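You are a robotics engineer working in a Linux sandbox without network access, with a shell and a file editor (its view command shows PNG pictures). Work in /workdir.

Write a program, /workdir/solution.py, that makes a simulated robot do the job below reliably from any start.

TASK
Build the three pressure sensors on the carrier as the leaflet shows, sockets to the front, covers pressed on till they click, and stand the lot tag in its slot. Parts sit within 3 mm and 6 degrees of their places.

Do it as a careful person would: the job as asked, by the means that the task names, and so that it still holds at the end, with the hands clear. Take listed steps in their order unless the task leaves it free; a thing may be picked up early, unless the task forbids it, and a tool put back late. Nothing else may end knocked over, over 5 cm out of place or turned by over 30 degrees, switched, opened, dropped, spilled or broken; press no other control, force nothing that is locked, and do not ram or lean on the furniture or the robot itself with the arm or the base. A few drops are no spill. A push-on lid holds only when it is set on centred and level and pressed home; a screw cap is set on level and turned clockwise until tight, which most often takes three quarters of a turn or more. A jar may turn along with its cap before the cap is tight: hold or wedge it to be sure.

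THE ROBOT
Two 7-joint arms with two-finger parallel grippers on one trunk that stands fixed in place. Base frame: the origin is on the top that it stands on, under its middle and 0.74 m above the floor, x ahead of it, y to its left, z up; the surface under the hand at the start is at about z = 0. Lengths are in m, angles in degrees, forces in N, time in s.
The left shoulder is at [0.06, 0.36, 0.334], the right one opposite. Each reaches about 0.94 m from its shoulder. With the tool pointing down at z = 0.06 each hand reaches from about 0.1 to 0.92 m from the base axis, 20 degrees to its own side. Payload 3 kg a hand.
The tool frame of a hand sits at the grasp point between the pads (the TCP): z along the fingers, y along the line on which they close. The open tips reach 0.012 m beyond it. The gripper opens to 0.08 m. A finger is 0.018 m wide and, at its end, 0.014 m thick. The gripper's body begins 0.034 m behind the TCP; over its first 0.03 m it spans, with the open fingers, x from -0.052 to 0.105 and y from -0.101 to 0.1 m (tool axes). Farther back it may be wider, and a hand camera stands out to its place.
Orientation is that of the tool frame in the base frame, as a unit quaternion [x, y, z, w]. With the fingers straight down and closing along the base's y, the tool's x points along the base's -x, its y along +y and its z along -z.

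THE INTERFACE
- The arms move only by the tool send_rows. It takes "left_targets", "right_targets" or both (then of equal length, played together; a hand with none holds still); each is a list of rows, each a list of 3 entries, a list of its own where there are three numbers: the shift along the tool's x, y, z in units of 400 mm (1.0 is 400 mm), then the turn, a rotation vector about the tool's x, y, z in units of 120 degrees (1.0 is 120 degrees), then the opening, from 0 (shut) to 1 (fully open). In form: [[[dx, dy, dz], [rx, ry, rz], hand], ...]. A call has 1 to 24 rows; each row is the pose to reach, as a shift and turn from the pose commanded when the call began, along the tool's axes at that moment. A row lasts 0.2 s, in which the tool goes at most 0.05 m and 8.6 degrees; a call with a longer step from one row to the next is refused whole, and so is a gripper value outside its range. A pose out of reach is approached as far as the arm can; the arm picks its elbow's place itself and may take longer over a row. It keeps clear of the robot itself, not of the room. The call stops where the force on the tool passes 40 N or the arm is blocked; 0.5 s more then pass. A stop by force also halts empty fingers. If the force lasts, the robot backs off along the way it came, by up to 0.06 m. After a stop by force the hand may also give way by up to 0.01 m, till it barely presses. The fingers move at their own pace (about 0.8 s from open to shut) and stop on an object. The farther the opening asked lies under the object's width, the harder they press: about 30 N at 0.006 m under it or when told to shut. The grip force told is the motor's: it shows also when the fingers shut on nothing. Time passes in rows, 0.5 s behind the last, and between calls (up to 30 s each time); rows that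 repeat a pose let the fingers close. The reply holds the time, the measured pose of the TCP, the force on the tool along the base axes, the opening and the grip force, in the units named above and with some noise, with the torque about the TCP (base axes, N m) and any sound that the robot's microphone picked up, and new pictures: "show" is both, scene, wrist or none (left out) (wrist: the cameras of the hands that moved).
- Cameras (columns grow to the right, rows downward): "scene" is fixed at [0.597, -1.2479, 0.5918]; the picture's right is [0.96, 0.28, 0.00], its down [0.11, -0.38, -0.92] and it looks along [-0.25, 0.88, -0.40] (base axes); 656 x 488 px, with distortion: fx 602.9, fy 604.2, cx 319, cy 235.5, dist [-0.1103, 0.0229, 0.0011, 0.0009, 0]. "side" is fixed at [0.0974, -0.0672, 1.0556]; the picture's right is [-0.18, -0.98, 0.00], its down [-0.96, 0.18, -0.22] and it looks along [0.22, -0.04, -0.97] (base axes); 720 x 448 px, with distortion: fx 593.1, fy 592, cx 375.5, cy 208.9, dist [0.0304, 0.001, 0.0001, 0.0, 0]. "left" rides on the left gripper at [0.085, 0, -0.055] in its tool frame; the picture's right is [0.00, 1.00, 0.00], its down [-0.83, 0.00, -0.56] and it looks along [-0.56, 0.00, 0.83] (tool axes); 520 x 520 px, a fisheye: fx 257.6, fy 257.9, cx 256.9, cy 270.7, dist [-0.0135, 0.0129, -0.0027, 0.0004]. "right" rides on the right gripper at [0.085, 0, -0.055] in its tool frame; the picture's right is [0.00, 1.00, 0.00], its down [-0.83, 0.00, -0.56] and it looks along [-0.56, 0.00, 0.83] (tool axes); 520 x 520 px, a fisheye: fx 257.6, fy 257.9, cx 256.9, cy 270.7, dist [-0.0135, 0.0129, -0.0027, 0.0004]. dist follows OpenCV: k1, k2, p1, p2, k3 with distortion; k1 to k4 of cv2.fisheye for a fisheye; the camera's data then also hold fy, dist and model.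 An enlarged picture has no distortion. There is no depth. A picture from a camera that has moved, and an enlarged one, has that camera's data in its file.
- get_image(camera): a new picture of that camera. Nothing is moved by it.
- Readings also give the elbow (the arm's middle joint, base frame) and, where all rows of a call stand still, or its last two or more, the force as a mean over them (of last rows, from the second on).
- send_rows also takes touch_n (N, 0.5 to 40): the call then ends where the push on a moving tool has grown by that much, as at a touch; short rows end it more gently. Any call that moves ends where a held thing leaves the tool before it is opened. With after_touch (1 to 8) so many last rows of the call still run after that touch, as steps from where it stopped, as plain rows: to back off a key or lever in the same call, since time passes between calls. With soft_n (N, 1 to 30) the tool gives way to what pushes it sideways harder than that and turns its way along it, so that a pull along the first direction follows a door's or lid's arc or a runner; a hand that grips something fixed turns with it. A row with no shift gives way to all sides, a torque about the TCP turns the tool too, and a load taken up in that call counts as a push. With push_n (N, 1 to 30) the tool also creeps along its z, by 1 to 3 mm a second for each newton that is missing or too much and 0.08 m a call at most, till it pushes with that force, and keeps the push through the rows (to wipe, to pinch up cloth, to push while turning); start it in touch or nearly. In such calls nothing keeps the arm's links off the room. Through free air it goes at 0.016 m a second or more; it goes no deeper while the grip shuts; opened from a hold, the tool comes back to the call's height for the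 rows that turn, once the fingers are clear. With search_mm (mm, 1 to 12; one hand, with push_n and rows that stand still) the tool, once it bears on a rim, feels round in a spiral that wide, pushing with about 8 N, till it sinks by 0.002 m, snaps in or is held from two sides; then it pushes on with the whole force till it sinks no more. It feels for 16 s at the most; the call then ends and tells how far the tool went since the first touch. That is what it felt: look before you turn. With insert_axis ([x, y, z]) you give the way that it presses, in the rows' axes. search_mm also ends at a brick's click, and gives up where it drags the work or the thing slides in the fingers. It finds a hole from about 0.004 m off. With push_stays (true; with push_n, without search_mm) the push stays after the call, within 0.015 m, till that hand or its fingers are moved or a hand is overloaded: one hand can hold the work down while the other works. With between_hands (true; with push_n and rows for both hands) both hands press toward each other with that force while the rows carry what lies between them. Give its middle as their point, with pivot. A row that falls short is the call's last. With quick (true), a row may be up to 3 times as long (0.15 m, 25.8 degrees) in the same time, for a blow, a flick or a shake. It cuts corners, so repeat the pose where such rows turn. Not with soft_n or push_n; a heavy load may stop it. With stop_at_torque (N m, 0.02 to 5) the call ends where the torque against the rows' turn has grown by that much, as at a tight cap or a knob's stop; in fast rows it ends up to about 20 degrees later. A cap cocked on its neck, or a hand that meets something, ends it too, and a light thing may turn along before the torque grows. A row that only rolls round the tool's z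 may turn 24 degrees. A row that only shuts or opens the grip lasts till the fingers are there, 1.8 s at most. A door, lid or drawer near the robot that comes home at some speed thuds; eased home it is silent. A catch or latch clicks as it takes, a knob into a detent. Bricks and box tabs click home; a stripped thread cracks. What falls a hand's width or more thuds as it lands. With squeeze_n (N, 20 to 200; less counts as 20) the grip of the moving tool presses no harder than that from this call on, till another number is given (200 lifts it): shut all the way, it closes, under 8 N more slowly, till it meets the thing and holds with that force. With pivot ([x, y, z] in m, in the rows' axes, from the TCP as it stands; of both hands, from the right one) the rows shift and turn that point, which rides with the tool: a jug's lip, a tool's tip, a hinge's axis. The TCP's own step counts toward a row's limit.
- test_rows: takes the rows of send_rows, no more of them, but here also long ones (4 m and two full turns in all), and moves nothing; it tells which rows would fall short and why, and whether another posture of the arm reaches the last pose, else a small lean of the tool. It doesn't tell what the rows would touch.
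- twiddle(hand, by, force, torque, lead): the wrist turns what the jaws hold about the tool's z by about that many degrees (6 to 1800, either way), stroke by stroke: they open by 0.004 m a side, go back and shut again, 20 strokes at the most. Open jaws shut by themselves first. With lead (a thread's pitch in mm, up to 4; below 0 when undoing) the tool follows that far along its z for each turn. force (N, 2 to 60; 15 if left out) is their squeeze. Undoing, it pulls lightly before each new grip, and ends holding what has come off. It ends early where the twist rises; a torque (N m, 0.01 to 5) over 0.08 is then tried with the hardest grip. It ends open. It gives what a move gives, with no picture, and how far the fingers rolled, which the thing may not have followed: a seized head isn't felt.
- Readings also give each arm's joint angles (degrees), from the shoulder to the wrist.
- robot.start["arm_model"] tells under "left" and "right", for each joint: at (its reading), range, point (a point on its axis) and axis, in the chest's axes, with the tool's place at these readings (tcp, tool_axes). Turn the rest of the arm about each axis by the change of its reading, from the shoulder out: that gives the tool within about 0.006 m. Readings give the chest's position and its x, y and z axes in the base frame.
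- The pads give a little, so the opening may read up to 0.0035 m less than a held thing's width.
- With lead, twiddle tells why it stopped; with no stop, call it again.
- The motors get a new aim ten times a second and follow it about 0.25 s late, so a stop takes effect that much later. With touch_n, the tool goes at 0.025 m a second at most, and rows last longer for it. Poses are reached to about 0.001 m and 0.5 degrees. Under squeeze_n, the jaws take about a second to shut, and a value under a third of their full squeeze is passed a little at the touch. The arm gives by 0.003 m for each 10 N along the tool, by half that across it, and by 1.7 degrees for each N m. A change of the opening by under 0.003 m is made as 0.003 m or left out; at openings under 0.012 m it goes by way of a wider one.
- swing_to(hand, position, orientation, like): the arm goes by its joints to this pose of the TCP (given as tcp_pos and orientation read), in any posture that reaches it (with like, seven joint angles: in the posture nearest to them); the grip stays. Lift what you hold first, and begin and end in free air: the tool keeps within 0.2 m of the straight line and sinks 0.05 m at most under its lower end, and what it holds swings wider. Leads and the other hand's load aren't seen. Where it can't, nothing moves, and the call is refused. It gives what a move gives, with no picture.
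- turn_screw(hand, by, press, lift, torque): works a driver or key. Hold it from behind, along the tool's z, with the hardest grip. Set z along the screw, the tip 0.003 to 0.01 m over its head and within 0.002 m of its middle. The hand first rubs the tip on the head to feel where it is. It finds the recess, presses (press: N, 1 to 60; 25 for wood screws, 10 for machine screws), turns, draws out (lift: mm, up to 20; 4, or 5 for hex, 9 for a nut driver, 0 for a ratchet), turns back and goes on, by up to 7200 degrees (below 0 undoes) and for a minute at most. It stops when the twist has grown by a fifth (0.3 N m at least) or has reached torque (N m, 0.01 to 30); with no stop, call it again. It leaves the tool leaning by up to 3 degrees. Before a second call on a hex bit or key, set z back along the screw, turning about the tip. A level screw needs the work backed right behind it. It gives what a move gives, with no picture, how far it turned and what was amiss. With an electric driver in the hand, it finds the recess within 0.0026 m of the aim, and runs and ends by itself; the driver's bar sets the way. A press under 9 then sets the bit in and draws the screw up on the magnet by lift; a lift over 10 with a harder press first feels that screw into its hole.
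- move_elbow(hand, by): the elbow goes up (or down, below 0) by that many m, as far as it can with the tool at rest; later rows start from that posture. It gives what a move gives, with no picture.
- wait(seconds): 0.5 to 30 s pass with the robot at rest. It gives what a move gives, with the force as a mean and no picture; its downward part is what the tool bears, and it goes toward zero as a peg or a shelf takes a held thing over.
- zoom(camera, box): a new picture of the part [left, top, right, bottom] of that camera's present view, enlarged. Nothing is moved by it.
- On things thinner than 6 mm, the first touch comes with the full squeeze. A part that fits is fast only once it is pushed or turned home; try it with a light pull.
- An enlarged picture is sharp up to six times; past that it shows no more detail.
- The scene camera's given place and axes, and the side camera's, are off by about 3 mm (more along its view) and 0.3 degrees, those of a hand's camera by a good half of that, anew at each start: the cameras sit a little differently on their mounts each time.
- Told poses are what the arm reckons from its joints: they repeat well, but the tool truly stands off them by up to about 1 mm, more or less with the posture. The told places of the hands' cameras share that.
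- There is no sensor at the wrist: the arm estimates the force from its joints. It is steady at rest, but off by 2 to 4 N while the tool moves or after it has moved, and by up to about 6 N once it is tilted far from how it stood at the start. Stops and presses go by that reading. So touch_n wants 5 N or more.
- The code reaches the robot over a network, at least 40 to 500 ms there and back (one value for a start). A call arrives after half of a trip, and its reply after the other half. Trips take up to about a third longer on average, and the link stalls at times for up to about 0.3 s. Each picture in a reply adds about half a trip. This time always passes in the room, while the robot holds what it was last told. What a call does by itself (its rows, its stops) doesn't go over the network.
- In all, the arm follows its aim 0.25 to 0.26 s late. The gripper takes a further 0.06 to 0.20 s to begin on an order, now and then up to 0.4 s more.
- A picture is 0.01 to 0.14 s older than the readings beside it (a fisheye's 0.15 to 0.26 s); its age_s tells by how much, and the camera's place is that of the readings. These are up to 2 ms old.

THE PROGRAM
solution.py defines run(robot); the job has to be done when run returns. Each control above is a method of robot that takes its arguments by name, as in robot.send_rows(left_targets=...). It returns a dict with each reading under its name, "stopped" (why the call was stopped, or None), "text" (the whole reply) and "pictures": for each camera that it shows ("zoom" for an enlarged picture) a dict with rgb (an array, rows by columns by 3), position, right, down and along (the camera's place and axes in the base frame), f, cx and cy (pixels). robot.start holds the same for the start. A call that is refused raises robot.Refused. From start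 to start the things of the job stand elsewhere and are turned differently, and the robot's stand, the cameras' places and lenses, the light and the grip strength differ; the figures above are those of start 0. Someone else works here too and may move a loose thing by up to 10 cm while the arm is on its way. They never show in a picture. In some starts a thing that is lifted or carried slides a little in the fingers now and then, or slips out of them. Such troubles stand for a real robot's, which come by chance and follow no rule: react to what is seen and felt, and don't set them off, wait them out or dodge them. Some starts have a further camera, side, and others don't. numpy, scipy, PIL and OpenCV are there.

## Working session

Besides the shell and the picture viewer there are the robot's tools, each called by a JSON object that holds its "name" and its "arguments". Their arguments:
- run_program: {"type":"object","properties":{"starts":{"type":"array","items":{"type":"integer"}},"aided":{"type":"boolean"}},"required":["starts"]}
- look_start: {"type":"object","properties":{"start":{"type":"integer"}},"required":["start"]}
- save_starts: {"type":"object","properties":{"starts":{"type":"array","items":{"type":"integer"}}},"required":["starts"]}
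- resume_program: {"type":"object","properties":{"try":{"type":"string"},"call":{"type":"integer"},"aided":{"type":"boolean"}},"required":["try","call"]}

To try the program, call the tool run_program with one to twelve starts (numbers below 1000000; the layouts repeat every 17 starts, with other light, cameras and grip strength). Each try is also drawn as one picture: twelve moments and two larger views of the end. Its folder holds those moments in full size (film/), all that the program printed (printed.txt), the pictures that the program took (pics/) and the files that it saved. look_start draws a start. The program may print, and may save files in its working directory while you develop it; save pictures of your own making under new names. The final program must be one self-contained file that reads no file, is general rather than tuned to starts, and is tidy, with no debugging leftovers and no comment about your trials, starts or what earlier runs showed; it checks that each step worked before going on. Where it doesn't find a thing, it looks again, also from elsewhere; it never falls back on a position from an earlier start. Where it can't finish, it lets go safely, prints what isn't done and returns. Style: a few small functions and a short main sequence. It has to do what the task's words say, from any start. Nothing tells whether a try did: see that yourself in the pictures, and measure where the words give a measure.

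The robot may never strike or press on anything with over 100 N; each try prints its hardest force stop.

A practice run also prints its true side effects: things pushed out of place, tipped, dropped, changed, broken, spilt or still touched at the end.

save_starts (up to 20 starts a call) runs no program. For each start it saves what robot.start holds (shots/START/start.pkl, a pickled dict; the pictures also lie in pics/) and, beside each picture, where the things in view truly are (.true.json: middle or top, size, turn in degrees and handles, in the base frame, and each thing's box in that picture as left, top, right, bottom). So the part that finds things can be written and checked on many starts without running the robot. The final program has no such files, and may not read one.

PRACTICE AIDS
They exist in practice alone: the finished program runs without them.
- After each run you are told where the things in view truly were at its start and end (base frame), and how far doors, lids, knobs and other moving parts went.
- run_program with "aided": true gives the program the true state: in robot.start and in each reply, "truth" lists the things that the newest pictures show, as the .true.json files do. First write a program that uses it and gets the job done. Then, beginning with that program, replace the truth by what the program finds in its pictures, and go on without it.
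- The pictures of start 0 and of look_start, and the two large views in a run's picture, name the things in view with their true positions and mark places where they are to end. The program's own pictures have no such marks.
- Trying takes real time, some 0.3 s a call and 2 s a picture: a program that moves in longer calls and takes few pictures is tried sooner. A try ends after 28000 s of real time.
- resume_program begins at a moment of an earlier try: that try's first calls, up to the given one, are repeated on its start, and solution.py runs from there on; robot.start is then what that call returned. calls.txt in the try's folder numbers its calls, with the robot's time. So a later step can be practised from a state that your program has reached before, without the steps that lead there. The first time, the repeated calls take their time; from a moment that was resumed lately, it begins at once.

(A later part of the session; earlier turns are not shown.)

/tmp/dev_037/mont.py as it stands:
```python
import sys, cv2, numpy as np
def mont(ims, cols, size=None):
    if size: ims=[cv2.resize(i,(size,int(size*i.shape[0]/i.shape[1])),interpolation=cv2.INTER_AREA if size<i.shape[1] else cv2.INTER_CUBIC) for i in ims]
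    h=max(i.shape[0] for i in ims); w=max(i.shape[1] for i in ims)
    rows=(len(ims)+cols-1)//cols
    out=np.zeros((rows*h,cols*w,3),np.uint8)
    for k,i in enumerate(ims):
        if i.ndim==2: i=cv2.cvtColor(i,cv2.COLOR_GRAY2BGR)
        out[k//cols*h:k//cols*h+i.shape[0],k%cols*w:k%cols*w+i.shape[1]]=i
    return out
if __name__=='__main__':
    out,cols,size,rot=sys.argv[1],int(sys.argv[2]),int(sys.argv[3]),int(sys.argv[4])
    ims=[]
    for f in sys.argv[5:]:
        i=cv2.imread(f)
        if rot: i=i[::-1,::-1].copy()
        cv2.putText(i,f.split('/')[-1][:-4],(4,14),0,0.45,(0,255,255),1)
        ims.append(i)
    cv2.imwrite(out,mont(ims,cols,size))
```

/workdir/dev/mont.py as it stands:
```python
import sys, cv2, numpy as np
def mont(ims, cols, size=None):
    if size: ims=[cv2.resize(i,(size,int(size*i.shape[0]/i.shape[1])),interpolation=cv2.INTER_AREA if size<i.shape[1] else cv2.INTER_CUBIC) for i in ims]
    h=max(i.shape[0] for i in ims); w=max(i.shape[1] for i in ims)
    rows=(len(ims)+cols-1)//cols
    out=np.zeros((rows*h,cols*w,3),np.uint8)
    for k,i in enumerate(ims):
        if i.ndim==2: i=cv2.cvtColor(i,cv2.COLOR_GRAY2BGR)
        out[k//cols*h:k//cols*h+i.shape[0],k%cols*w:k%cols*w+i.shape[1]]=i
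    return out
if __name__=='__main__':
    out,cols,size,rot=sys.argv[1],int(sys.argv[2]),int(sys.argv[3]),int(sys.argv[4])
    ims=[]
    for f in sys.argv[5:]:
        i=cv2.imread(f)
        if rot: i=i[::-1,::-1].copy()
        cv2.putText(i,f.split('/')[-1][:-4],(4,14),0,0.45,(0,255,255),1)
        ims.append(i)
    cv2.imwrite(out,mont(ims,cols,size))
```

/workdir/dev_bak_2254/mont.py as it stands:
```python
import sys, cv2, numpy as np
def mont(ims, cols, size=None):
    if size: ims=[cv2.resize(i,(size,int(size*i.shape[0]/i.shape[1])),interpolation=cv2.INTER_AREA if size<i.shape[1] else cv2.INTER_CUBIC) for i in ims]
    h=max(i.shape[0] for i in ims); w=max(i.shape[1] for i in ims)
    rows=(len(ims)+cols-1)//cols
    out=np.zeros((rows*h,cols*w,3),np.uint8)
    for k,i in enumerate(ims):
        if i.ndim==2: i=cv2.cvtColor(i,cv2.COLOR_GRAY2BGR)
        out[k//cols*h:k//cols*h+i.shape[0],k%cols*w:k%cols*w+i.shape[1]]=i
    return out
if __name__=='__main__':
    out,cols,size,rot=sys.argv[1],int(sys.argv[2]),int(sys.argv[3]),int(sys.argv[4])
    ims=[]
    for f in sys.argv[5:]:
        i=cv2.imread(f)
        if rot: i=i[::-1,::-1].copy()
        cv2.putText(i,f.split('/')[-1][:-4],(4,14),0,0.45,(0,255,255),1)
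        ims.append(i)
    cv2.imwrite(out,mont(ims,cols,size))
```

{"name": "run_program", "arguments": {"starts": [1,3,4,5,6,7,8,10], "aided": true}}

```text
start 1: the program ran to its end; ended at 1044 s after 582 calls; force stops 0; side effects: none; picture: runs/046_start1/film.png
truly, at the start (base frame, m): lot tag middle [0.419, -0.268, 0.027], turned -87.0 degrees; white sensor housing middle [0.271, 0.34, 0.014], turned -99.0 degrees; pressure cell middle [0.268, -0.207, 0.01], turned -87.0 degrees; red sensor board middle [0.357, -0.346, 0.02], turned -87.0 degrees; black sensor housing middle [0.209, 0.456, 0.014], turned -56.0 degrees; pressure cell middle [0.272, -0.277, 0.01], turned -87.0 degrees; green sensor board middle [0.348, -0.199, 0.02], turned -87.0 degrees; blue sensor housing middle [0.193, 0.242, 0.014], turned -70.0 degrees; pressure cell middle [0.276, -0.347, 0.01], turned -87.0 degrees; yellow sensor board middle [0.353, -0.272, 0.02], turned -87.0 degrees; white sensor cover middle [0.446, 0.443, 0.005], turned -71.0 degrees; black sensor cover middle [0.375, 0.249, 0.005], turned -57.0 degrees; blue sensor cover middle [0.384, 0.349, 0.005], turned -87.0 degrees; leaflet middle [0.571, 0.155, 0.133], turned -94.0 degrees; sensor parts holder middle [0.33, -0.274, 0.008], turned -87.0 degrees
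truly, at the end (base frame, m): lot tag middle [0.284, -0.104, 0.029], turned 0.0 degrees; white sensor housing middle [0.278, 0.134, 0.022], turned -90.0 degrees; pressure cell middle [0.286, 0.135, 0.016], turned -102.0 degrees; red sensor board middle [0.285, 0.135, 0.028], turned -90.0 degrees; black sensor housing middle [0.278, 0.045, 0.022], turned -90.0 degrees; pressure cell middle [0.284, 0.045, 0.016], turned -102.0 degrees; green sensor board middle [0.285, 0.045, 0.028], turned -90.0 degrees; blue sensor housing middle [0.278, -0.045, 0.022], turned -90.0 degrees; pressure cell middle [0.285, -0.044, 0.016], turned -78.0 degrees; yellow sensor board middle [0.285, -0.045, 0.028], turned -90.0 degrees; white sensor cover middle [0.285, 0.134, 0.034], turned -90.0 degrees; black sensor cover middle [0.285, 0.045, 0.034], turned -90.0 degrees; blue sensor cover middle [0.285, -0.045, 0.034], turned -90.0 degrees; sensor parts holder middle [0.329, -0.274, 0.008], turned -87.0 degrees
black housing: it slipped out of the fingers
black housing: it slipped out of the fingers
white housing: it is not where it was seen
red board: it slipped out of the fingers
yellow board: it slipped out of the fingers
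black cover: it slipped out of the fingers
blue cover: it slipped out of the fingers
blue cover: it slipped out of the fingers
lot tag: it slipped out of the fingers

start 3: the program ran to its end; ended at 1442 s after 740 calls; force stops 0; side effects: none; picture: runs/046_start3/film.png
truly, at the start (base frame, m): lot tag middle [0.386, -0.313, 0.027], turned -72.0 degrees; white sensor housing middle [0.173, 0.252, 0.014], turned -90.0 degrees; pressure cell middle [0.223, -0.293, 0.01], turned -72.0 degrees; red sensor board middle [0.345, -0.404, 0.02], turned -72.0 degrees; black sensor housing middle [0.26, 0.402, 0.014], turned -115.0 degrees; pressure cell middle [0.245, -0.36, 0.01], turned -72.0 degrees; green sensor board middle [0.299, -0.264, 0.02], turned -72.0 degrees; blue sensor housing middle [0.297, 0.223, 0.014], turned -81.0 degrees; pressure cell middle [0.267, -0.426, 0.01], turned -72.0 degrees; yellow sensor board middle [0.322, -0.334, 0.02], turned -72.0 degrees; white sensor cover middle [0.468, 0.39, 0.005], turned -93.0 degrees; black sensor cover middle [0.403, 0.184, 0.005], turned -90.0 degrees; blue sensor cover middle [0.483, 0.287, 0.005], turned -98.0 degrees; leaflet middle [0.558, 0.002, 0.133], turned -90.0 degrees; sensor parts holder middle [0.3, -0.341, 0.008], turned -72.0 degrees
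truly, at the end (base frame, m): lot tag middle [0.285, -0.154, 0.029], turned 0.0 degrees; white sensor housing middle [0.278, 0.086, 0.022], turned -90.0 degrees; pressure cell middle [0.285, 0.086, 0.016], turned -89.0 degrees; red sensor board middle [0.286, 0.086, 0.028], turned -90.0 degrees; black sensor housing middle [0.278, -0.005, 0.022], turned -90.0 degrees; pressure cell middle [0.285, -0.005, 0.016], turned -57.0 degrees; green sensor board middle [0.285, -0.005, 0.028], turned -90.0 degrees; blue sensor housing middle [0.278, -0.095, 0.022], turned -90.0 degrees; pressure cell middle [0.285, -0.095, 0.016], turned -165.0 degrees; yellow sensor board middle [0.286, -0.094, 0.028], turned -90.0 degrees; white sensor cover middle [0.285, 0.086, 0.034], turned -90.0 degrees; black sensor cover middle [0.285, -0.005, 0.034], turned -90.0 degrees; blue sensor cover middle [0.285, -0.095, 0.034], turned -90.0 degrees; sensor parts holder middle [0.3, -0.342, 0.008], turned -72.0 degrees
blue housing: it slipped out of the fingers
black housing: it slipped out of the fingers
white housing: it slipped out of the fingers
cell of the black housing: it slipped out of the fingers
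cell of the blue housing: it slipped out of the fingers
red board: it slipped out of the fingers
green board: it slipped out of the fingers
yellow board: it slipped out of the fingers
black cover: it slipped out of the fingers
blue cover: it slipped out of the fingers
lot tag: it slipped out of the fingers
lot tag: it slipped out of the fingers

start 4: the program ran to its end; ended at 1905 s after 969 calls; force stops 0; side effects: none; picture: runs/046_start4/film.png
truly, at the start (base frame, m): lot tag middle [0.344, -0.337, 0.027], turned -86.0 degrees; white sensor housing middle [0.173, 0.226, 0.014], turned -94.0 degrees; pressure cell middle [0.192, -0.277, 0.01], turned -86.0 degrees; red sensor board middle [0.282, -0.415, 0.02], turned -86.0 degrees; black sensor housing middle [0.256, 0.395, 0.014], turned -124.0 degrees; pressure cell middle [0.197, -0.347, 0.01], turned -86.0 degrees; green sensor board middle [0.272, -0.267, 0.02], turned -86.0 degrees; blue sensor housing middle [0.139, 0.119, 0.014], turned -60.0 degrees; pressure cell middle [0.201, -0.416, 0.01], turned -86.0 degrees; yellow sensor board middle [0.277, -0.341, 0.02], turned -86.0 degrees; white sensor cover middle [0.509, 0.303, 0.005], turned -70.0 degrees; black sensor cover middle [0.419, 0.163, 0.005], turned -61.0 degrees; blue sensor cover middle [0.402, 0.327, 0.005], turned -58.0 degrees; leaflet middle [0.629, -0.037, 0.133], turned -93.0 degrees; sensor parts holder middle [0.254, -0.343, 0.008], turned -86.0 degrees
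truly, at the end (base frame, m): lot tag middle [0.285, -0.154, 0.029], turned 180.0 degrees; white sensor housing middle [0.278, 0.085, 0.022], turned -90.0 degrees; pressure cell middle [0.284, 0.086, 0.016], turned -75.0 degrees; red sensor board middle [0.285, 0.086, 0.028], turned -90.0 degrees; black sensor housing middle [0.278, -0.005, 0.022], turned -90.0 degrees; pressure cell middle [0.366, -0.316, 0.009], turned 70.0 degrees; green sensor board middle [0.285, -0.006, 0.028], turned -90.0 degrees; blue sensor housing middle [0.278, -0.095, 0.022], turned -90.0 degrees; pressure cell middle [0.285, -0.094, 0.016], turned -59.0 degrees; yellow sensor board middle [0.286, -0.095, 0.028], turned -90.0 degrees; white sensor cover middle [0.285, 0.085, 0.034], turned -90.0 degrees; black sensor cover middle [0.285, -0.005, 0.034], turned -90.0 degrees; blue sensor cover middle [0.285, -0.095, 0.034], turned -90.0 degrees; sensor parts holder middle [0.254, -0.343, 0.008], turned -86.0 degrees
blue housing: it slipped out of the fingers
black housing: it slipped out of the fingers
cell of the white housing: it slipped out of the fingers
cell of the white housing: it slipped out of the fingers
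cell of the white housing: it slipped out of the fingers
cell of the black housing: it slipped out of the fingers
cell of the black housing: it slipped out of the fingers
cell of the black housing: it is not where it was seen
cell of the black housing: it is not where it was seen
cell of the black housing: it is not where it was seen
cell of the black housing: it is not where it was seen
cell of the black housing: it is not where it was seen
cell of the black housing: it is not where it was seen
cell of the black housing: it is not where it was seen
cell of the black housing: it is not where it was seen
GAVE UP the cell of the black housing could not be put in
cell of the blue housing: it slipped out of the fingers
red board: it slipped out of the fingers
green board: it slipped out of the fingers
white cover: it slipped out of the fingers
black cover: it slipped out of the fingers
blue cover: it slipped out of the fingers
lot tag: it slipped out of the fingers

start 5: the program ran to its end; ended at 1520 s after 808 calls; force stops 0; side effects: none; picture: runs/046_start5/film.png
truly, at the start (base frame, m): lot tag middle [0.443, -0.402, 0.027], turned -70.0 degrees; white sensor housing middle [0.161, 0.21, 0.014], turned -103.0 degrees; pressure cell middle [0.28, -0.386, 0.01], turned -70.0 degrees; red sensor board middle [0.405, -0.494, 0.02], turned -70.0 degrees; black sensor housing middle [0.282, 0.274, 0.014], turned -127.0 degrees; pressure cell middle [0.304, -0.451, 0.01], turned -70.0 degrees; green sensor board middle [0.355, -0.354, 0.02], turned -70.0 degrees; blue sensor housing middle [0.152, 0.001, 0.014], turned -76.0 degrees; pressure cell middle [0.328, -0.517, 0.01], turned -70.0 degrees; yellow sensor board middle [0.38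, -0.424, 0.02], turned -70.0 degrees; white sensor cover middle [0.496, 0.228, 0.005], turned -77.0 degrees; black sensor cover middle [0.324, 0.109, 0.005], turned -83.0 degrees; blue sensor cover middle [0.384, 0.185, 0.005], turned -89.0 degrees; leaflet middle [0.642, -0.091, 0.133], turned -89.0 degrees; sensor parts holder middle [0.359, -0.432, 0.008], turned -70.0 degrees
truly, at the end (base frame, m): lot tag middle [0.285, -0.254, 0.029], turned 180.0 degrees; white sensor housing middle [0.278, -0.014, 0.022], turned -90.0 degrees; pressure cell middle [0.285, -0.014, 0.016], turned -91.0 degrees; red sensor board middle [0.286, -0.014, 0.028], turned -90.0 degrees; black sensor housing middle [0.278, -0.104, 0.022], turned -90.0 degrees; pressure cell middle [0.286, -0.104, 0.016], turned -59.0 degrees; green sensor board middle [0.285, -0.105, 0.028], turned -90.0 degrees; blue sensor housing middle [0.278, -0.195, 0.022], turned -90.0 degrees; pressure cell middle [0.406, -0.375, 0.01], turned -145.0 degrees; yellow sensor board middle [0.285, -0.196, 0.028], turned -90.0 degrees; white sensor cover middle [0.285, -0.014, 0.034], turned -90.0 degrees; black sensor cover middle [0.285, -0.104, 0.034], turned -90.0 degrees; blue sensor cover middle [0.285, -0.195, 0.034], turned -90.0 degrees; sensor parts holder middle [0.359, -0.432, 0.008], turned -70.0 degrees
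blue housing: it slipped out of the fingers
blue housing: it is not where it was seen
cell of the white housing: it slipped out of the fingers
cell of the blue housing: it slipped out of the fingers
cell of the blue housing: it is not where it was seen
cell of the blue housing: it is not where it was seen
cell of the blue housing: it is not where it was seen
cell of the blue housing: it is not where it was seen
cell of the blue housing: it is not where it was seen
cell of the blue housing: it is not where it was seen
cell of the blue housing: it is not where it was seen
cell of the blue housing: it is not where it was seen
cell of the blue housing: it is not where it was seen
GAVE UP the cell of the blue housing could not be put in
red board: it slipped out of the fingers
green board: it slipped out of the fingers
black cover: it slipped out of the fingers
blue cover: it slipped out of the fingers
lot tag: it slipped out of the fingers

start 6: the program ran to its end; ended at 4417 s after 2219 calls; force stops 0; side effects: ps cell2 on the floor; picture: runs/046_start6/film.png
truly, at the start (base frame, m): lot tag middle [0.347, -0.393, 0.027], turned -104.0 degrees; white sensor housing middle [0.25, 0.311, 0.014], turned -77.0 degrees; pressure cell middle [0.219, -0.29, 0.01], turned -104.0 degrees; red sensor board middle [0.264, -0.449, 0.02], turned -104.0 degrees; black sensor housing middle [0.206, 0.42, 0.014], turned -88.0 degrees; pressure cell middle [0.203, -0.358, 0.01], turned -104.0 degrees; green sensor board middle [0.299, -0.305, 0.02], turned -104.0 degrees; blue sensor housing middle [0.243, 0.207, 0.014], turned -101.0 degrees; pressure cell middle [0.186, -0.426, 0.01], turned -104.0 degrees; yellow sensor board middle [0.282,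 -0.377, 0.02], turned -104.0 degrees; white sensor cover middle [0.369, 0.439, 0.005], turned -105.0 degrees; black sensor cover middle [0.411, 0.168, 0.005], turned -116.0 degrees; blue sensor cover middle [0.479, 0.306, 0.005], turned -80.0 degrees; leaflet middle [0.574, -0.119, 0.133], turned -93.0 degrees; sensor parts holder middle [0.259, -0.371, 0.008], turned -104.0 degrees
truly, at the end (base frame, m): lot tag middle [0.285, -0.154, 0.029], turned 0.0 degrees; white sensor housing middle [0.278, 0.086, 0.022], turned -90.0 degrees; pressure cell middle [0.285, 0.086, 0.016], turned -149.0 degrees; red sensor board middle [0.285, 0.085, 0.028], turned -90.0 degrees; black sensor housing middle [0.278, -0.005, 0.022], turned -90.0 degrees; pressure cell middle [0.285, -0.004, 0.016], turned -120.0 degrees; green sensor board middle [0.286, -0.005, 0.028], turned -90.0 degrees; blue sensor housing middle [0.278, -0.094, 0.022], turned -90.0 degrees; pressure cell middle [-0.216, -0.661, -0.736], turned -19.0 degrees; yellow sensor board middle [0.285, -0.094, 0.028], turned -90.0 degrees; white sensor cover middle [0.285, 0.086, 0.034], turned -90.0 degrees; black sensor cover middle [0.285, -0.005, 0.034], turned -90.0 degrees; blue sensor cover middle [0.285, -0.094, 0.034], turned -90.0 degrees; sensor parts holder middle [0.259, -0.371, 0.008], turned -104.0 degrees
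blue housing: it slipped out of the fingers
black housing: it slipped out of the fingers
white housing: it slipped out of the fingers
white housing: it slipped out of the fingers
cell of the white housing: it slipped out of the fingers
cell of the black housing: it slipped out of the fingers
cell of the blue housing: it slipped out of the fingers
cell of the blue housing: it is nowhere to be seen
cell of the blue housing: it is not where it was seen
cell of the blue housing: it is not where it was seen
cell of the blue housing: it is nowhere to be seen
cell of the blue housing: it is not where it was seen
cell of the blue housing: it is not where it was seen
cell of the blue housing: it is nowhere to be seen
GAVE UP the cell of the blue housing could not be put in
red board: it slipped out of the fingers
green board: it slipped out of the fingers
white cover: it slipped out of the fingers
white cover: it is not where it was seen
blue cover: it slipped out of the fingers
lot tag: it slipped out of the fingers

start 7: the program ran to its end; ended at 1185 s after 659 calls; force stops 0; side effects: none; picture: runs/046_start7/film.png
truly, at the start (base frame, m): lot tag middle [0.388, -0.307, 0.027], turned -112.0 degrees; white sensor housing middle [0.19, 0.405, 0.014], turned -102.0 degrees; pressure cell middle [0.276, -0.188, 0.01], turned -112.0 degrees; red sensor board middle [0.299, -0.351, 0.02], turned -112.0 degrees; black sensor housing middle [0.184, 0.53, 0.014], turned -81.0 degrees; pressure cell middle [0.251, -0.253, 0.01], turned -112.0 degrees; green sensor board middle [0.353, -0.214, 0.02], turned -112.0 degrees; blue sensor housing middle [0.276, 0.301, 0.014], turned -71.0 degrees; pressure cell middle [0.225, -0.318, 0.01], turned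 -112.0 degrees; yellow sensor board middle [0.326, -0.282, 0.02], turned -112.0 degrees; white sensor cover middle [0.322, 0.527, 0.005], turned -67.0 degrees; black sensor cover middle [0.38, 0.311, 0.005], turned -91.0 degrees; blue sensor cover middle [0.32, 0.434, 0.005], turned -96.0 degrees; leaflet middle [0.583, 0.201, 0.133], turned -94.0 degrees; sensor parts holder middle [0.305, -0.274, 0.008], turned -112.0 degrees
truly, at the end (base frame, m): lot tag middle [0.285, -0.054, 0.029], turned 0.0 degrees; white sensor housing middle [0.278, 0.185, 0.022], turned -90.0 degrees; pressure cell middle [0.285, 0.185, 0.016], turned -75.0 degrees; red sensor board middle [0.285, 0.186, 0.028], turned -90.0 degrees; black sensor housing middle [0.278, 0.095, 0.022], turned -90.0 degrees; pressure cell middle [0.285, 0.096, 0.016], turned -130.0 degrees; green sensor board middle [0.285, 0.095, 0.028], turned -89.0 degrees; blue sensor housing middle [0.278, 0.005, 0.022], turned -90.0 degrees; pressure cell middle [0.285, 0.005, 0.016], turned -130.0 degrees; yellow sensor board middle [0.286, 0.005, 0.028], turned -90.0 degrees; white sensor cover middle [0.285, 0.185, 0.034], turned -90.0 degrees; black sensor cover middle [0.285, 0.095, 0.034], turned -90.0 degrees; blue sensor cover middle [0.285, 0.005, 0.034], turned -90.0 degrees; sensor parts holder middle [0.304, -0.274, 0.008], turned -112.0 degrees; leaflet middle [0.583, 0.201, 0.133], turned -94.0 degrees
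blue housing: it slipped out of the fingers
black housing: it slipped out of the fingers
white housing: it slipped out of the fingers
cell of the white housing: it slipped out of the fingers
cell of the black housing: it slipped out of the fingers
green board: it slipped out of the fingers
yellow board: it slipped out of the fingers
white cover: it slipped out of the fingers
black cover: it slipped out of the fingers
blue cover: it is not where it was seen
lot tag: it slipped out of the fingers

start 8: the program ran to its end; ended at 903 s after 565 calls; force stops 0; side effects: none; picture: runs/046_start8/film.png
truly, at the start (base frame, m): lot tag middle [0.427, -0.314, 0.027], turned -81.0 degrees; white sensor housing middle [0.261, 0.297, 0.014], turned -102.0 degrees; pressure cell middle [0.27, -0.268, 0.01], turned -81.0 degrees; red sensor board middle [0.372, -0.397, 0.02], turned -81.0 degrees; black sensor housing middle [0.206, 0.402, 0.014], turned -117.0 degrees; pressure cell middle [0.281, -0.337, 0.01], turned -81.0 degrees; green sensor board middle [0.349, -0.251, 0.02], turned -81.0 degrees; blue sensor housing middle [0.284, 0.192, 0.014], turned -94.0 degrees; pressure cell middle [0.292, -0.406, 0.01], turned -81.0 degrees; yellow sensor board middle [0.361, -0.324, 0.02], turned -81.0 degrees; white sensor cover middle [0.334, 0.435, 0.005], turned -71.0 degrees; black sensor cover middle [0.394, 0.205, 0.005], turned -78.0 degrees; blue sensor cover middle [0.431, 0.289, 0.005], turned -80.0 degrees; leaflet middle [0.605, 0.092, 0.133], turned -96.0 degrees; sensor parts holder middle [0.338, -0.328, 0.008], turned -81.0 degrees
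truly, at the end (base frame, m): lot tag middle [0.285, -0.154, 0.029], turned 0.0 degrees; white sensor housing middle [0.278, 0.085, 0.022], turned -90.0 degrees; pressure cell middle [0.285, 0.085, 0.016], turned -100.0 degrees; red sensor board middle [0.285, 0.086, 0.028], turned -90.0 degrees; black sensor housing middle [0.278, -0.005, 0.022], turned -90.0 degrees; pressure cell middle [0.285, -0.005, 0.016], turned -63.0 degrees; green sensor board middle [0.285, -0.005, 0.028], turned -90.0 degrees; blue sensor housing middle [0.278, -0.095, 0.022], turned -90.0 degrees; pressure cell middle [0.286, -0.095, 0.016], turned -78.0 degrees; yellow sensor board middle [0.286, -0.095, 0.028], turned -90.0 degrees; white sensor cover middle [0.285, 0.085, 0.034], turned -90.0 degrees; black sensor cover middle [0.285, -0.005, 0.034], turned -90.0 degrees; blue sensor cover middle [0.285, -0.095, 0.034], turned -90.0 degrees; sensor parts holder middle [0.337, -0.328, 0.008], turned -81.0 degrees
black housing: it slipped out of the fingers
white housing: it slipped out of the fingers
cell of the black housing: it slipped out of the fingers
cell of the blue housing: it slipped out of the fingers
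red board: it slipped out of the fingers
green board: it slipped out of the fingers
yellow board: it slipped out of the fingers
white cover: it slipped out of the fingers
black cover: it slipped out of the fingers
blue cover: it slipped out of the fingers
lot tag: it slipped out of the fingers

start 10: the program ran to its end; ended at 966 s after 618 calls; force stops 0; side effects: none; picture: runs/046_start10/film.png
truly, at the start (base frame, m): lot tag middle [0.372, -0.257, 0.027], turned -94.0 degrees; white sensor housing middle [0.199, 0.419, 0.014], turned -99.0 degrees; pressure cell middle [0.228, -0.177, 0.01], turned -94.0 degrees; red sensor board middle [0.3, -0.326, 0.02], turned -94.0 degrees; black sensor housing middle [0.184, 0.531, 0.014], turned -92.0 degrees; pressure cell middle [0.224, -0.247, 0.01], turned -94.0 degrees; green sensor board middle [0.309, -0.179, 0.02], turned -94.0 degrees; blue sensor housing middle [0.292, 0.329, 0.014], turned -122.0 degrees; pressure cell middle [0.219, -0.317, 0.01], turned -94.0 degrees; yellow sensor board middle [0.305, -0.252, 0.02], turned -94.0 degrees; white sensor cover middle [0.305, 0.531, 0.005], turned -93.0 degrees; black sensor cover middle [0.428, 0.299, 0.005], turned -113.0 degrees; blue sensor cover middle [0.437, 0.403, 0.005], turned -83.0 degrees; leaflet middle [0.617, 0.125, 0.133], turned -89.0 degrees; sensor parts holder middle [0.282, -0.251, 0.008], turned -94.0 degrees
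truly, at the end (base frame, m): lot tag middle [0.285, -0.054, 0.029], turned 0.0 degrees; white sensor housing middle [0.278, 0.185, 0.022], turned -90.0 degrees; pressure cell middle [0.286, 0.184, 0.016], turned -101.0 degrees; red sensor board middle [0.286, 0.184, 0.028], turned -90.0 degrees; black sensor housing middle [0.278, 0.095, 0.022], turned -90.0 degrees; pressure cell middle [0.285, 0.095, 0.016], turned -101.0 degrees; green sensor board middle [0.285, 0.095, 0.028], turned -90.0 degrees; blue sensor housing middle [0.278, 0.005, 0.022], turned -90.0 degrees; pressure cell middle [0.284, 0.005, 0.016], turned -108.0 degrees; yellow sensor board middle [0.285, 0.005, 0.028], turned -90.0 degrees; white sensor cover middle [0.285, 0.185, 0.034], turned -90.0 degrees; black sensor cover middle [0.285, 0.095, 0.034], turned -90.0 degrees; blue sensor cover middle [0.284, 0.005, 0.034], turned -90.0 degrees; sensor parts holder middle [0.282, -0.251, 0.008], turned -94.0 degrees
white housing: it slipped out of the fingers
cell of the white housing: it slipped out of the fingers
green board: it slipped out of the fingers
yellow board: it slipped out of the fingers
white cover: it slipped out of the fingers
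black cover: it slipped out of the fingers
lot tag: it slipped out of the fingers
lot tag: it slipped out of the fingers
```

```bash
cd /workdir; python3 dev/rep.py 046 | cut -c1-700
```

```text
== 046_start1 t 1044s elbow max|y| [214 443 609] c76 min z [ 205 -113  490] c362
  . 
  c79 SLIP r8/8:1.27 O1 [c122 take it slipped out of the fingers] 
  c123 SLIP r0/0:1.77 . [c161 sight it is not where it was seen] r180/0:-0.0 r0/0:1.94 . O3 . O3 . O4 . 
  c324 FELL red board r1/0:1.37 O0 . . 
  c409 FELL yellow board . . 
  c463 FELL black cover . 
  c488 FELL blue cover r1/0:1.24 [c511 take it slipped out of the fingers] 
  c512 SLIP r0/0:1.06 . 
  c571 FELL lot tag . 
  cpu 201 wall 1290
== 046_start3 t 1442s elbow max|y| [ 205 -573  533] c385 min z [ 321 -430  518] c378
  
  c56 FELL blue hous r7/7:1.34 . 
  c109 FELL black hous r0/0:1.88 . 
  c153 FELL white hous r6/6:1.29 . O5 . O5 
  c250 FELL cell black r0/0:1.11 . O4 
  c299 FELL cell blue r180/180:0.69 O99 r180/180:0.67 O99 r90/90:0.66 O12 . 
  c420 FELL red board r10/11:0.94 . O2 
  c466 FELL green board r90/25:0.02 r25/25:0.87 O2 . O2 
  c538 FELL yellow board r0/0:1.03 . . 
  c618 FELL black cover . 
  c648 FELL blue cover . 
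  c676 FELL lot tag r0/0:0.57 
  c700 SLIP r0/0:0.55 . 
  cpu 316 wall 1667
== 046_start4 t 1905s elbow max|y| [ 237 -497  571] c270 min z [ 82 -52 439] c353
  
  c61 FELL blue hous . 
  c76 FELL black hous r98/0:-0.0 r0/0:1.76 . . O5 
  c153 FELL cell white r180/180:0.59 O101 
  c181 SLIP r90/90:0.62 O12 
  c204 SLIP r180/180:0.57 O99 r90/90:0.66 O12 . O5 
  c302 FELL cell black r180/180:0.56 O103 r90/90:0.86 O15 
  c358 SLIP r141/137:0.55 O101 [c377 sight it is not where it was seen] r141/137:0.55 O99 [c396 sight it is not where it was seen] r140/137:0.53 O98 [c415 sight it is not where it was seen] r141/137:0.47 O97 [c434 sight it is not where it was seen] r142/137:0.42 O98 [c453 sight it is not where it was seen] r140/137:0.47 O97 [c472 sight it is not where it was seen] r141/137:0.48 O97 [c491 sight it is not where it was seen] r141/137:0.54 O97 [c510 sight it is not where it was seen] [c510 GAVE UP the cell of the black housing could not be] O5 
  c523 FELL cell blue r0/0:0.96 . O3 
  c574 FELL red board r0/0:1.31 . O3 
  c622 FELL green board r0/0:1.2 . O3 O3 . 
  c706 FELL white cover r99/0:0.11 r0/0:0.85 . 
  c767 FELL black cover r75/0:0.01 r0/0:1.1 . 
  c828 FELL blue cover r1/0:1.05 . 
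  c883 FELL lot tag r90/90:0.61 O90 r90/90:0.54 O7 . 
  cpu 710 wall 2404
== 046_start5 t 1520s elbow max|y| [ 226 -467  594] c243 min z [127 -42 367] c372
  
  c56 FELL blue hous r99/0:0.04 r0/0:1.82 [c83 sight it is not where it was seen] r143/0:-0.0 r0/0:1.84 . . . O4 
  c182 FELL cell white r0/0:1.08 . O2 . 
  c266 FELL cell blue r90/180:0.08 r180/180:0.58 O107 [c294 sight it is not where it was seen] r180/180:0.56 O107 [c314 sight it is not where it was seen] r180/180:0.6 O107 [c334 sight it is not where it was seen] r180/180:0.63 O107 [c354 sight it is not where it was seen] r180/180:0.54 O107 [c374 sight it is not where it was seen] r180/180:0.59 O107 [c394 sight it is not where it was seen] r180/180:0.57 O107 [c414 sight it is not where it was seen] r180/180:0.62 O107 [c434 sight it is not where it was seen] r180/180:0.58 O107 [c454 sight it is not where it was seen] [c454 GAVE UP the cell of the blue housing could not be ] 
  c468 FELL red board r90/10:0.02 r10/10:0.91 . 
  c520 FELL green board r15/15:0.84 . . . 
  c624 FELL black cover . 
  c654 FELL blue cover . 
  c685 FELL lot tag r63/63:0.36 r0/63:0.03 r103/63:0.08 r19/63:0.02 r90/63:0.11 r17/63:0.04 O8 . 
  cpu 472 wall 1981
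== 046_start6 t 4417s elbow max|y| [  11 -450  644] c1541 min z [ 63 -95 524] c238
  
  c61 FELL blue hous . 
  c76 FELL black hous r0/0:1.67 . 
  c120 FELL white hous r116/0:0.0 r0/0:1.94 
  c152 SLIP r0/0:1.95 . O5 
  c208 FELL cell white r180/180:0.71 O103 r90/90:0.66 O17 . O5 
  c305 FELL cell black r0/0:1.13 . O5 
  c352 FELL cell blue r90/0:0.05 r90/0:0.12 r90/0:0.07 r81/0:0.15 r90/0:0.07 r44/0:0.02 r68/0:0.01 r0/0:0.02 r40/0:0.04 r68/0:0.01 r90/0:0.12 r90/0:0.01 r109/0:0.0 r86/0:0.0 r90/0:0.05 r90/0:0.02 r68/0:0.01 r90/0:0.1 r136/0:0.05 r90/0:0.0 r1/0:0.0 r90/0:0.03 r10/0:0.0 [c558 search it is nowhere to be seen] r90/0:0.06 r90/0:0.07 r135/0:0.03 r95/0:0.09 r85/0:0.13 r90/0:0.13 r46/0:0.0 r43/0:0.01 r90/0:0.09 r109/0:0.0 r67/0:0.0 r90/0:0.03 r23/0:0.0 r90/0:0.09 r68/0:0.01 r46/0:0.01 r90/0:0.0 r42/0:0.06 r72/0:0.02 r70/0:0.01 r66/0:0.2 r29/0:0.0 O91 O91 [c763 sight it is not where it was seen] r107/0:0.0 r90/0:0.02 r90/0:0.08 r37/0:0.0 r42/0:0.06 r76/0:0.01 r90/0:0.03 r90/0:0.16 r66/0:0.0 r75/0:0.0
  c1725 FELL red board r0/0:1.27 . O3 
  c1771 FELL green board r142/0:0.0 r0/0:1.32 . O3 O3 . 
  c1866 FELL white cover r99/7:0.08 r180/7:0.16 r113/7:0.24 r156/7:-0.0 r112/7:0.09 r120/7:0.03 r90/7:0.01 r83/7:0.05 r57/7:0.12 r162/7:-0.0 r58/7:0.1 r96/7:0.02 r0/7:0.04 r100/7:0.47 O15 [c2004 sight it is not where it was seen] r100/7:0.09 r160/7:-0.0 r112/7:0.1 r113/7:0.13 r90/7:0.01 r76/7:0.02 r110/7:0.1 r7/7:0.68 . . 
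  c2151 FELL blue cover . 
  c2179 FELL lot tag r0/0:0.58 . 
  cpu 2139 wall 5221
== 046_start7 t 1185s elbow max|y| [186 449 622] c73 min z [ 12 -78 492] c175
  
  c61 FELL blue hous . 
  c76 FELL black hous r98/0:0.02 r0/0:1.84 . 
  c128 FELL white hous r0/0:1.83 . 
  c175 FELL cell white r105/0:-0.0 r90/0:0.08 r90/0:0.06 r90/0:0.05 r135/0:0.04 r90/0:0.04 r73/0:0.02 r75/0:0.08 r180/0:0.17 r14/0:0.08 r106/0:0.12 r41/0:0.18 r74/0:0.02 r0/0:1.09 . O4 
  c333 FELL cell black r0/0:1.12 O4 . O5 . O3 . 
  c470 FELL green board . 
  c490 FELL yellow board . 
  c514 FELL white cover . 
  c545 FELL black cover . [c562 sight it is not where it was seen] r0/0:1.1 . 
  c619 FELL lot tag r0/1:0.45 . 
  cpu 362 wall 1718
== 046_start8 t 903s elbow max|y| [ 222 -423  610] c288 min z [276 239 546] c105
  . 
  c75 FELL black hous r0/0:1.82 . 
  c124 FELL white hous r10/10:1.23 . O3 . O4 
  c219 FELL cell black r0/0:1.1 . O3 
  c267 FELL cell blue r0/0:1.1 . 
  c311 FELL red board r11/11:0.88 . 
  c360 FELL green board r112/0:0.0 r1/0:1.19 . 
  c416 FELL yellow board . 
  c440 FELL white cover . 
  c468 FELL black cover . 
  c494 FELL blue cover r0/0:0.97 . 
  c554 FELL lot tag . 
  cpu 210 wall 1256
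== 046_start10 t 966s elbow max|y| [206 455 611] c76 min z [ 159 -127  540] c159
  . . 
  c107 FELL white hous . O3 
  c129 FELL cell white r0/0:0.77 . O4 . O5 . O3 . 
  c289 FELL green board . O2 
  c309 FELL yellow board r0/0:1.01 . 
  c356 FELL white cover r68/0:0.12 r35/0:0.0 r0/0:0.97 O3 . 
  c452 FELL black cover . . 
  c507 FELL lot tag r0/0:0.46 
  c531 SLIP r0/0:0.36 r0/0:0.33 r81/0:0.01 r86/0:0.0 r11/0:0.01 . 
  cpu 196 wall 1207
```

```bash
cd /workdir; grep -E " c(37[0-9]|39[3-6]) " runs/046_start4/log.txt | grep -v "test " | cut -c1-200; grep -E " c(29[0-9]) " runs/046_start5/log.txt | grep -v "test " | cut -c1-200; rm -f v/a.png; python3 dev/mont.py v/a.png 2 700 0 runs/046_start4/d0377_sight.png runs/046_start5/d0294_sight.png; grep -n "sight" dev/dbg1.py | cut -c1-250
```

```text
737s c373  recog cell of the black housing [ 364. -320.    9.] [ 370.9 -316.3   11.7   -2.9   39.1  175.4] tilt 141 M 0.55 | est-true [ 2.2 -0.5 -0.6] yaw 160.0 tilt 137
737s c374  grip cell of the black housing right OTHER land 101 tool [ 366 -317   19    8    3   10] w 18 30.231318853150533
771s c377   ! sight it is not where it was seen
771s c377  sight cell of the black housing [ 370.9 -316.3   11.7   -2.9   39.1  175.4] 0.0 | est-true [ 2.2 -0.5 -0.6] yaw 160.0 tilt 137
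771s c377  took cell of the black housing w 29.6 None
786s c393  grip cell of the black housing right OTHER land 99 tool [ 367 -316   19    0   -3   10] w 18 25.231318853150533
820s c396   ! sight it is not where it was seen
820s c396  sight cell of the black housing [ 371.  -316.3   11.7   -2.4   39.1  176.2] 0.15 | est-true [ 2.3 -0.5 -0.6] yaw 160.0 tilt 137
820s c396  took cell of the black housing w 25.1 None
525s c290  grip cell of the blue housing right OTHER land 107 tool [ 411 -374   21 -170    0  -15] w 18 25.231318853150533
558s c294   ! sight it is not where it was seen
558s c294  sight cell of the blue housing [ 407.4 -374.3   14.2   -0.    -0.  -180. ] 0.0 | est-true [ 1.4  0.7 -0. ] yaw -55.0 tilt 180
558s c294  took cell of the blue housing w 25.6 None
55:def _sight(r,p,b,s): _say(' sight',p.name,ypr(p.pose),_l[0],_true(p,p.pose)); _pic(_view[0],[(p.shape,p.pose)],'sight')
56:_wrap('sight',_sight)
67:_wrap('sight_load',_load)
69:_wrap('sight_host',_host)
```

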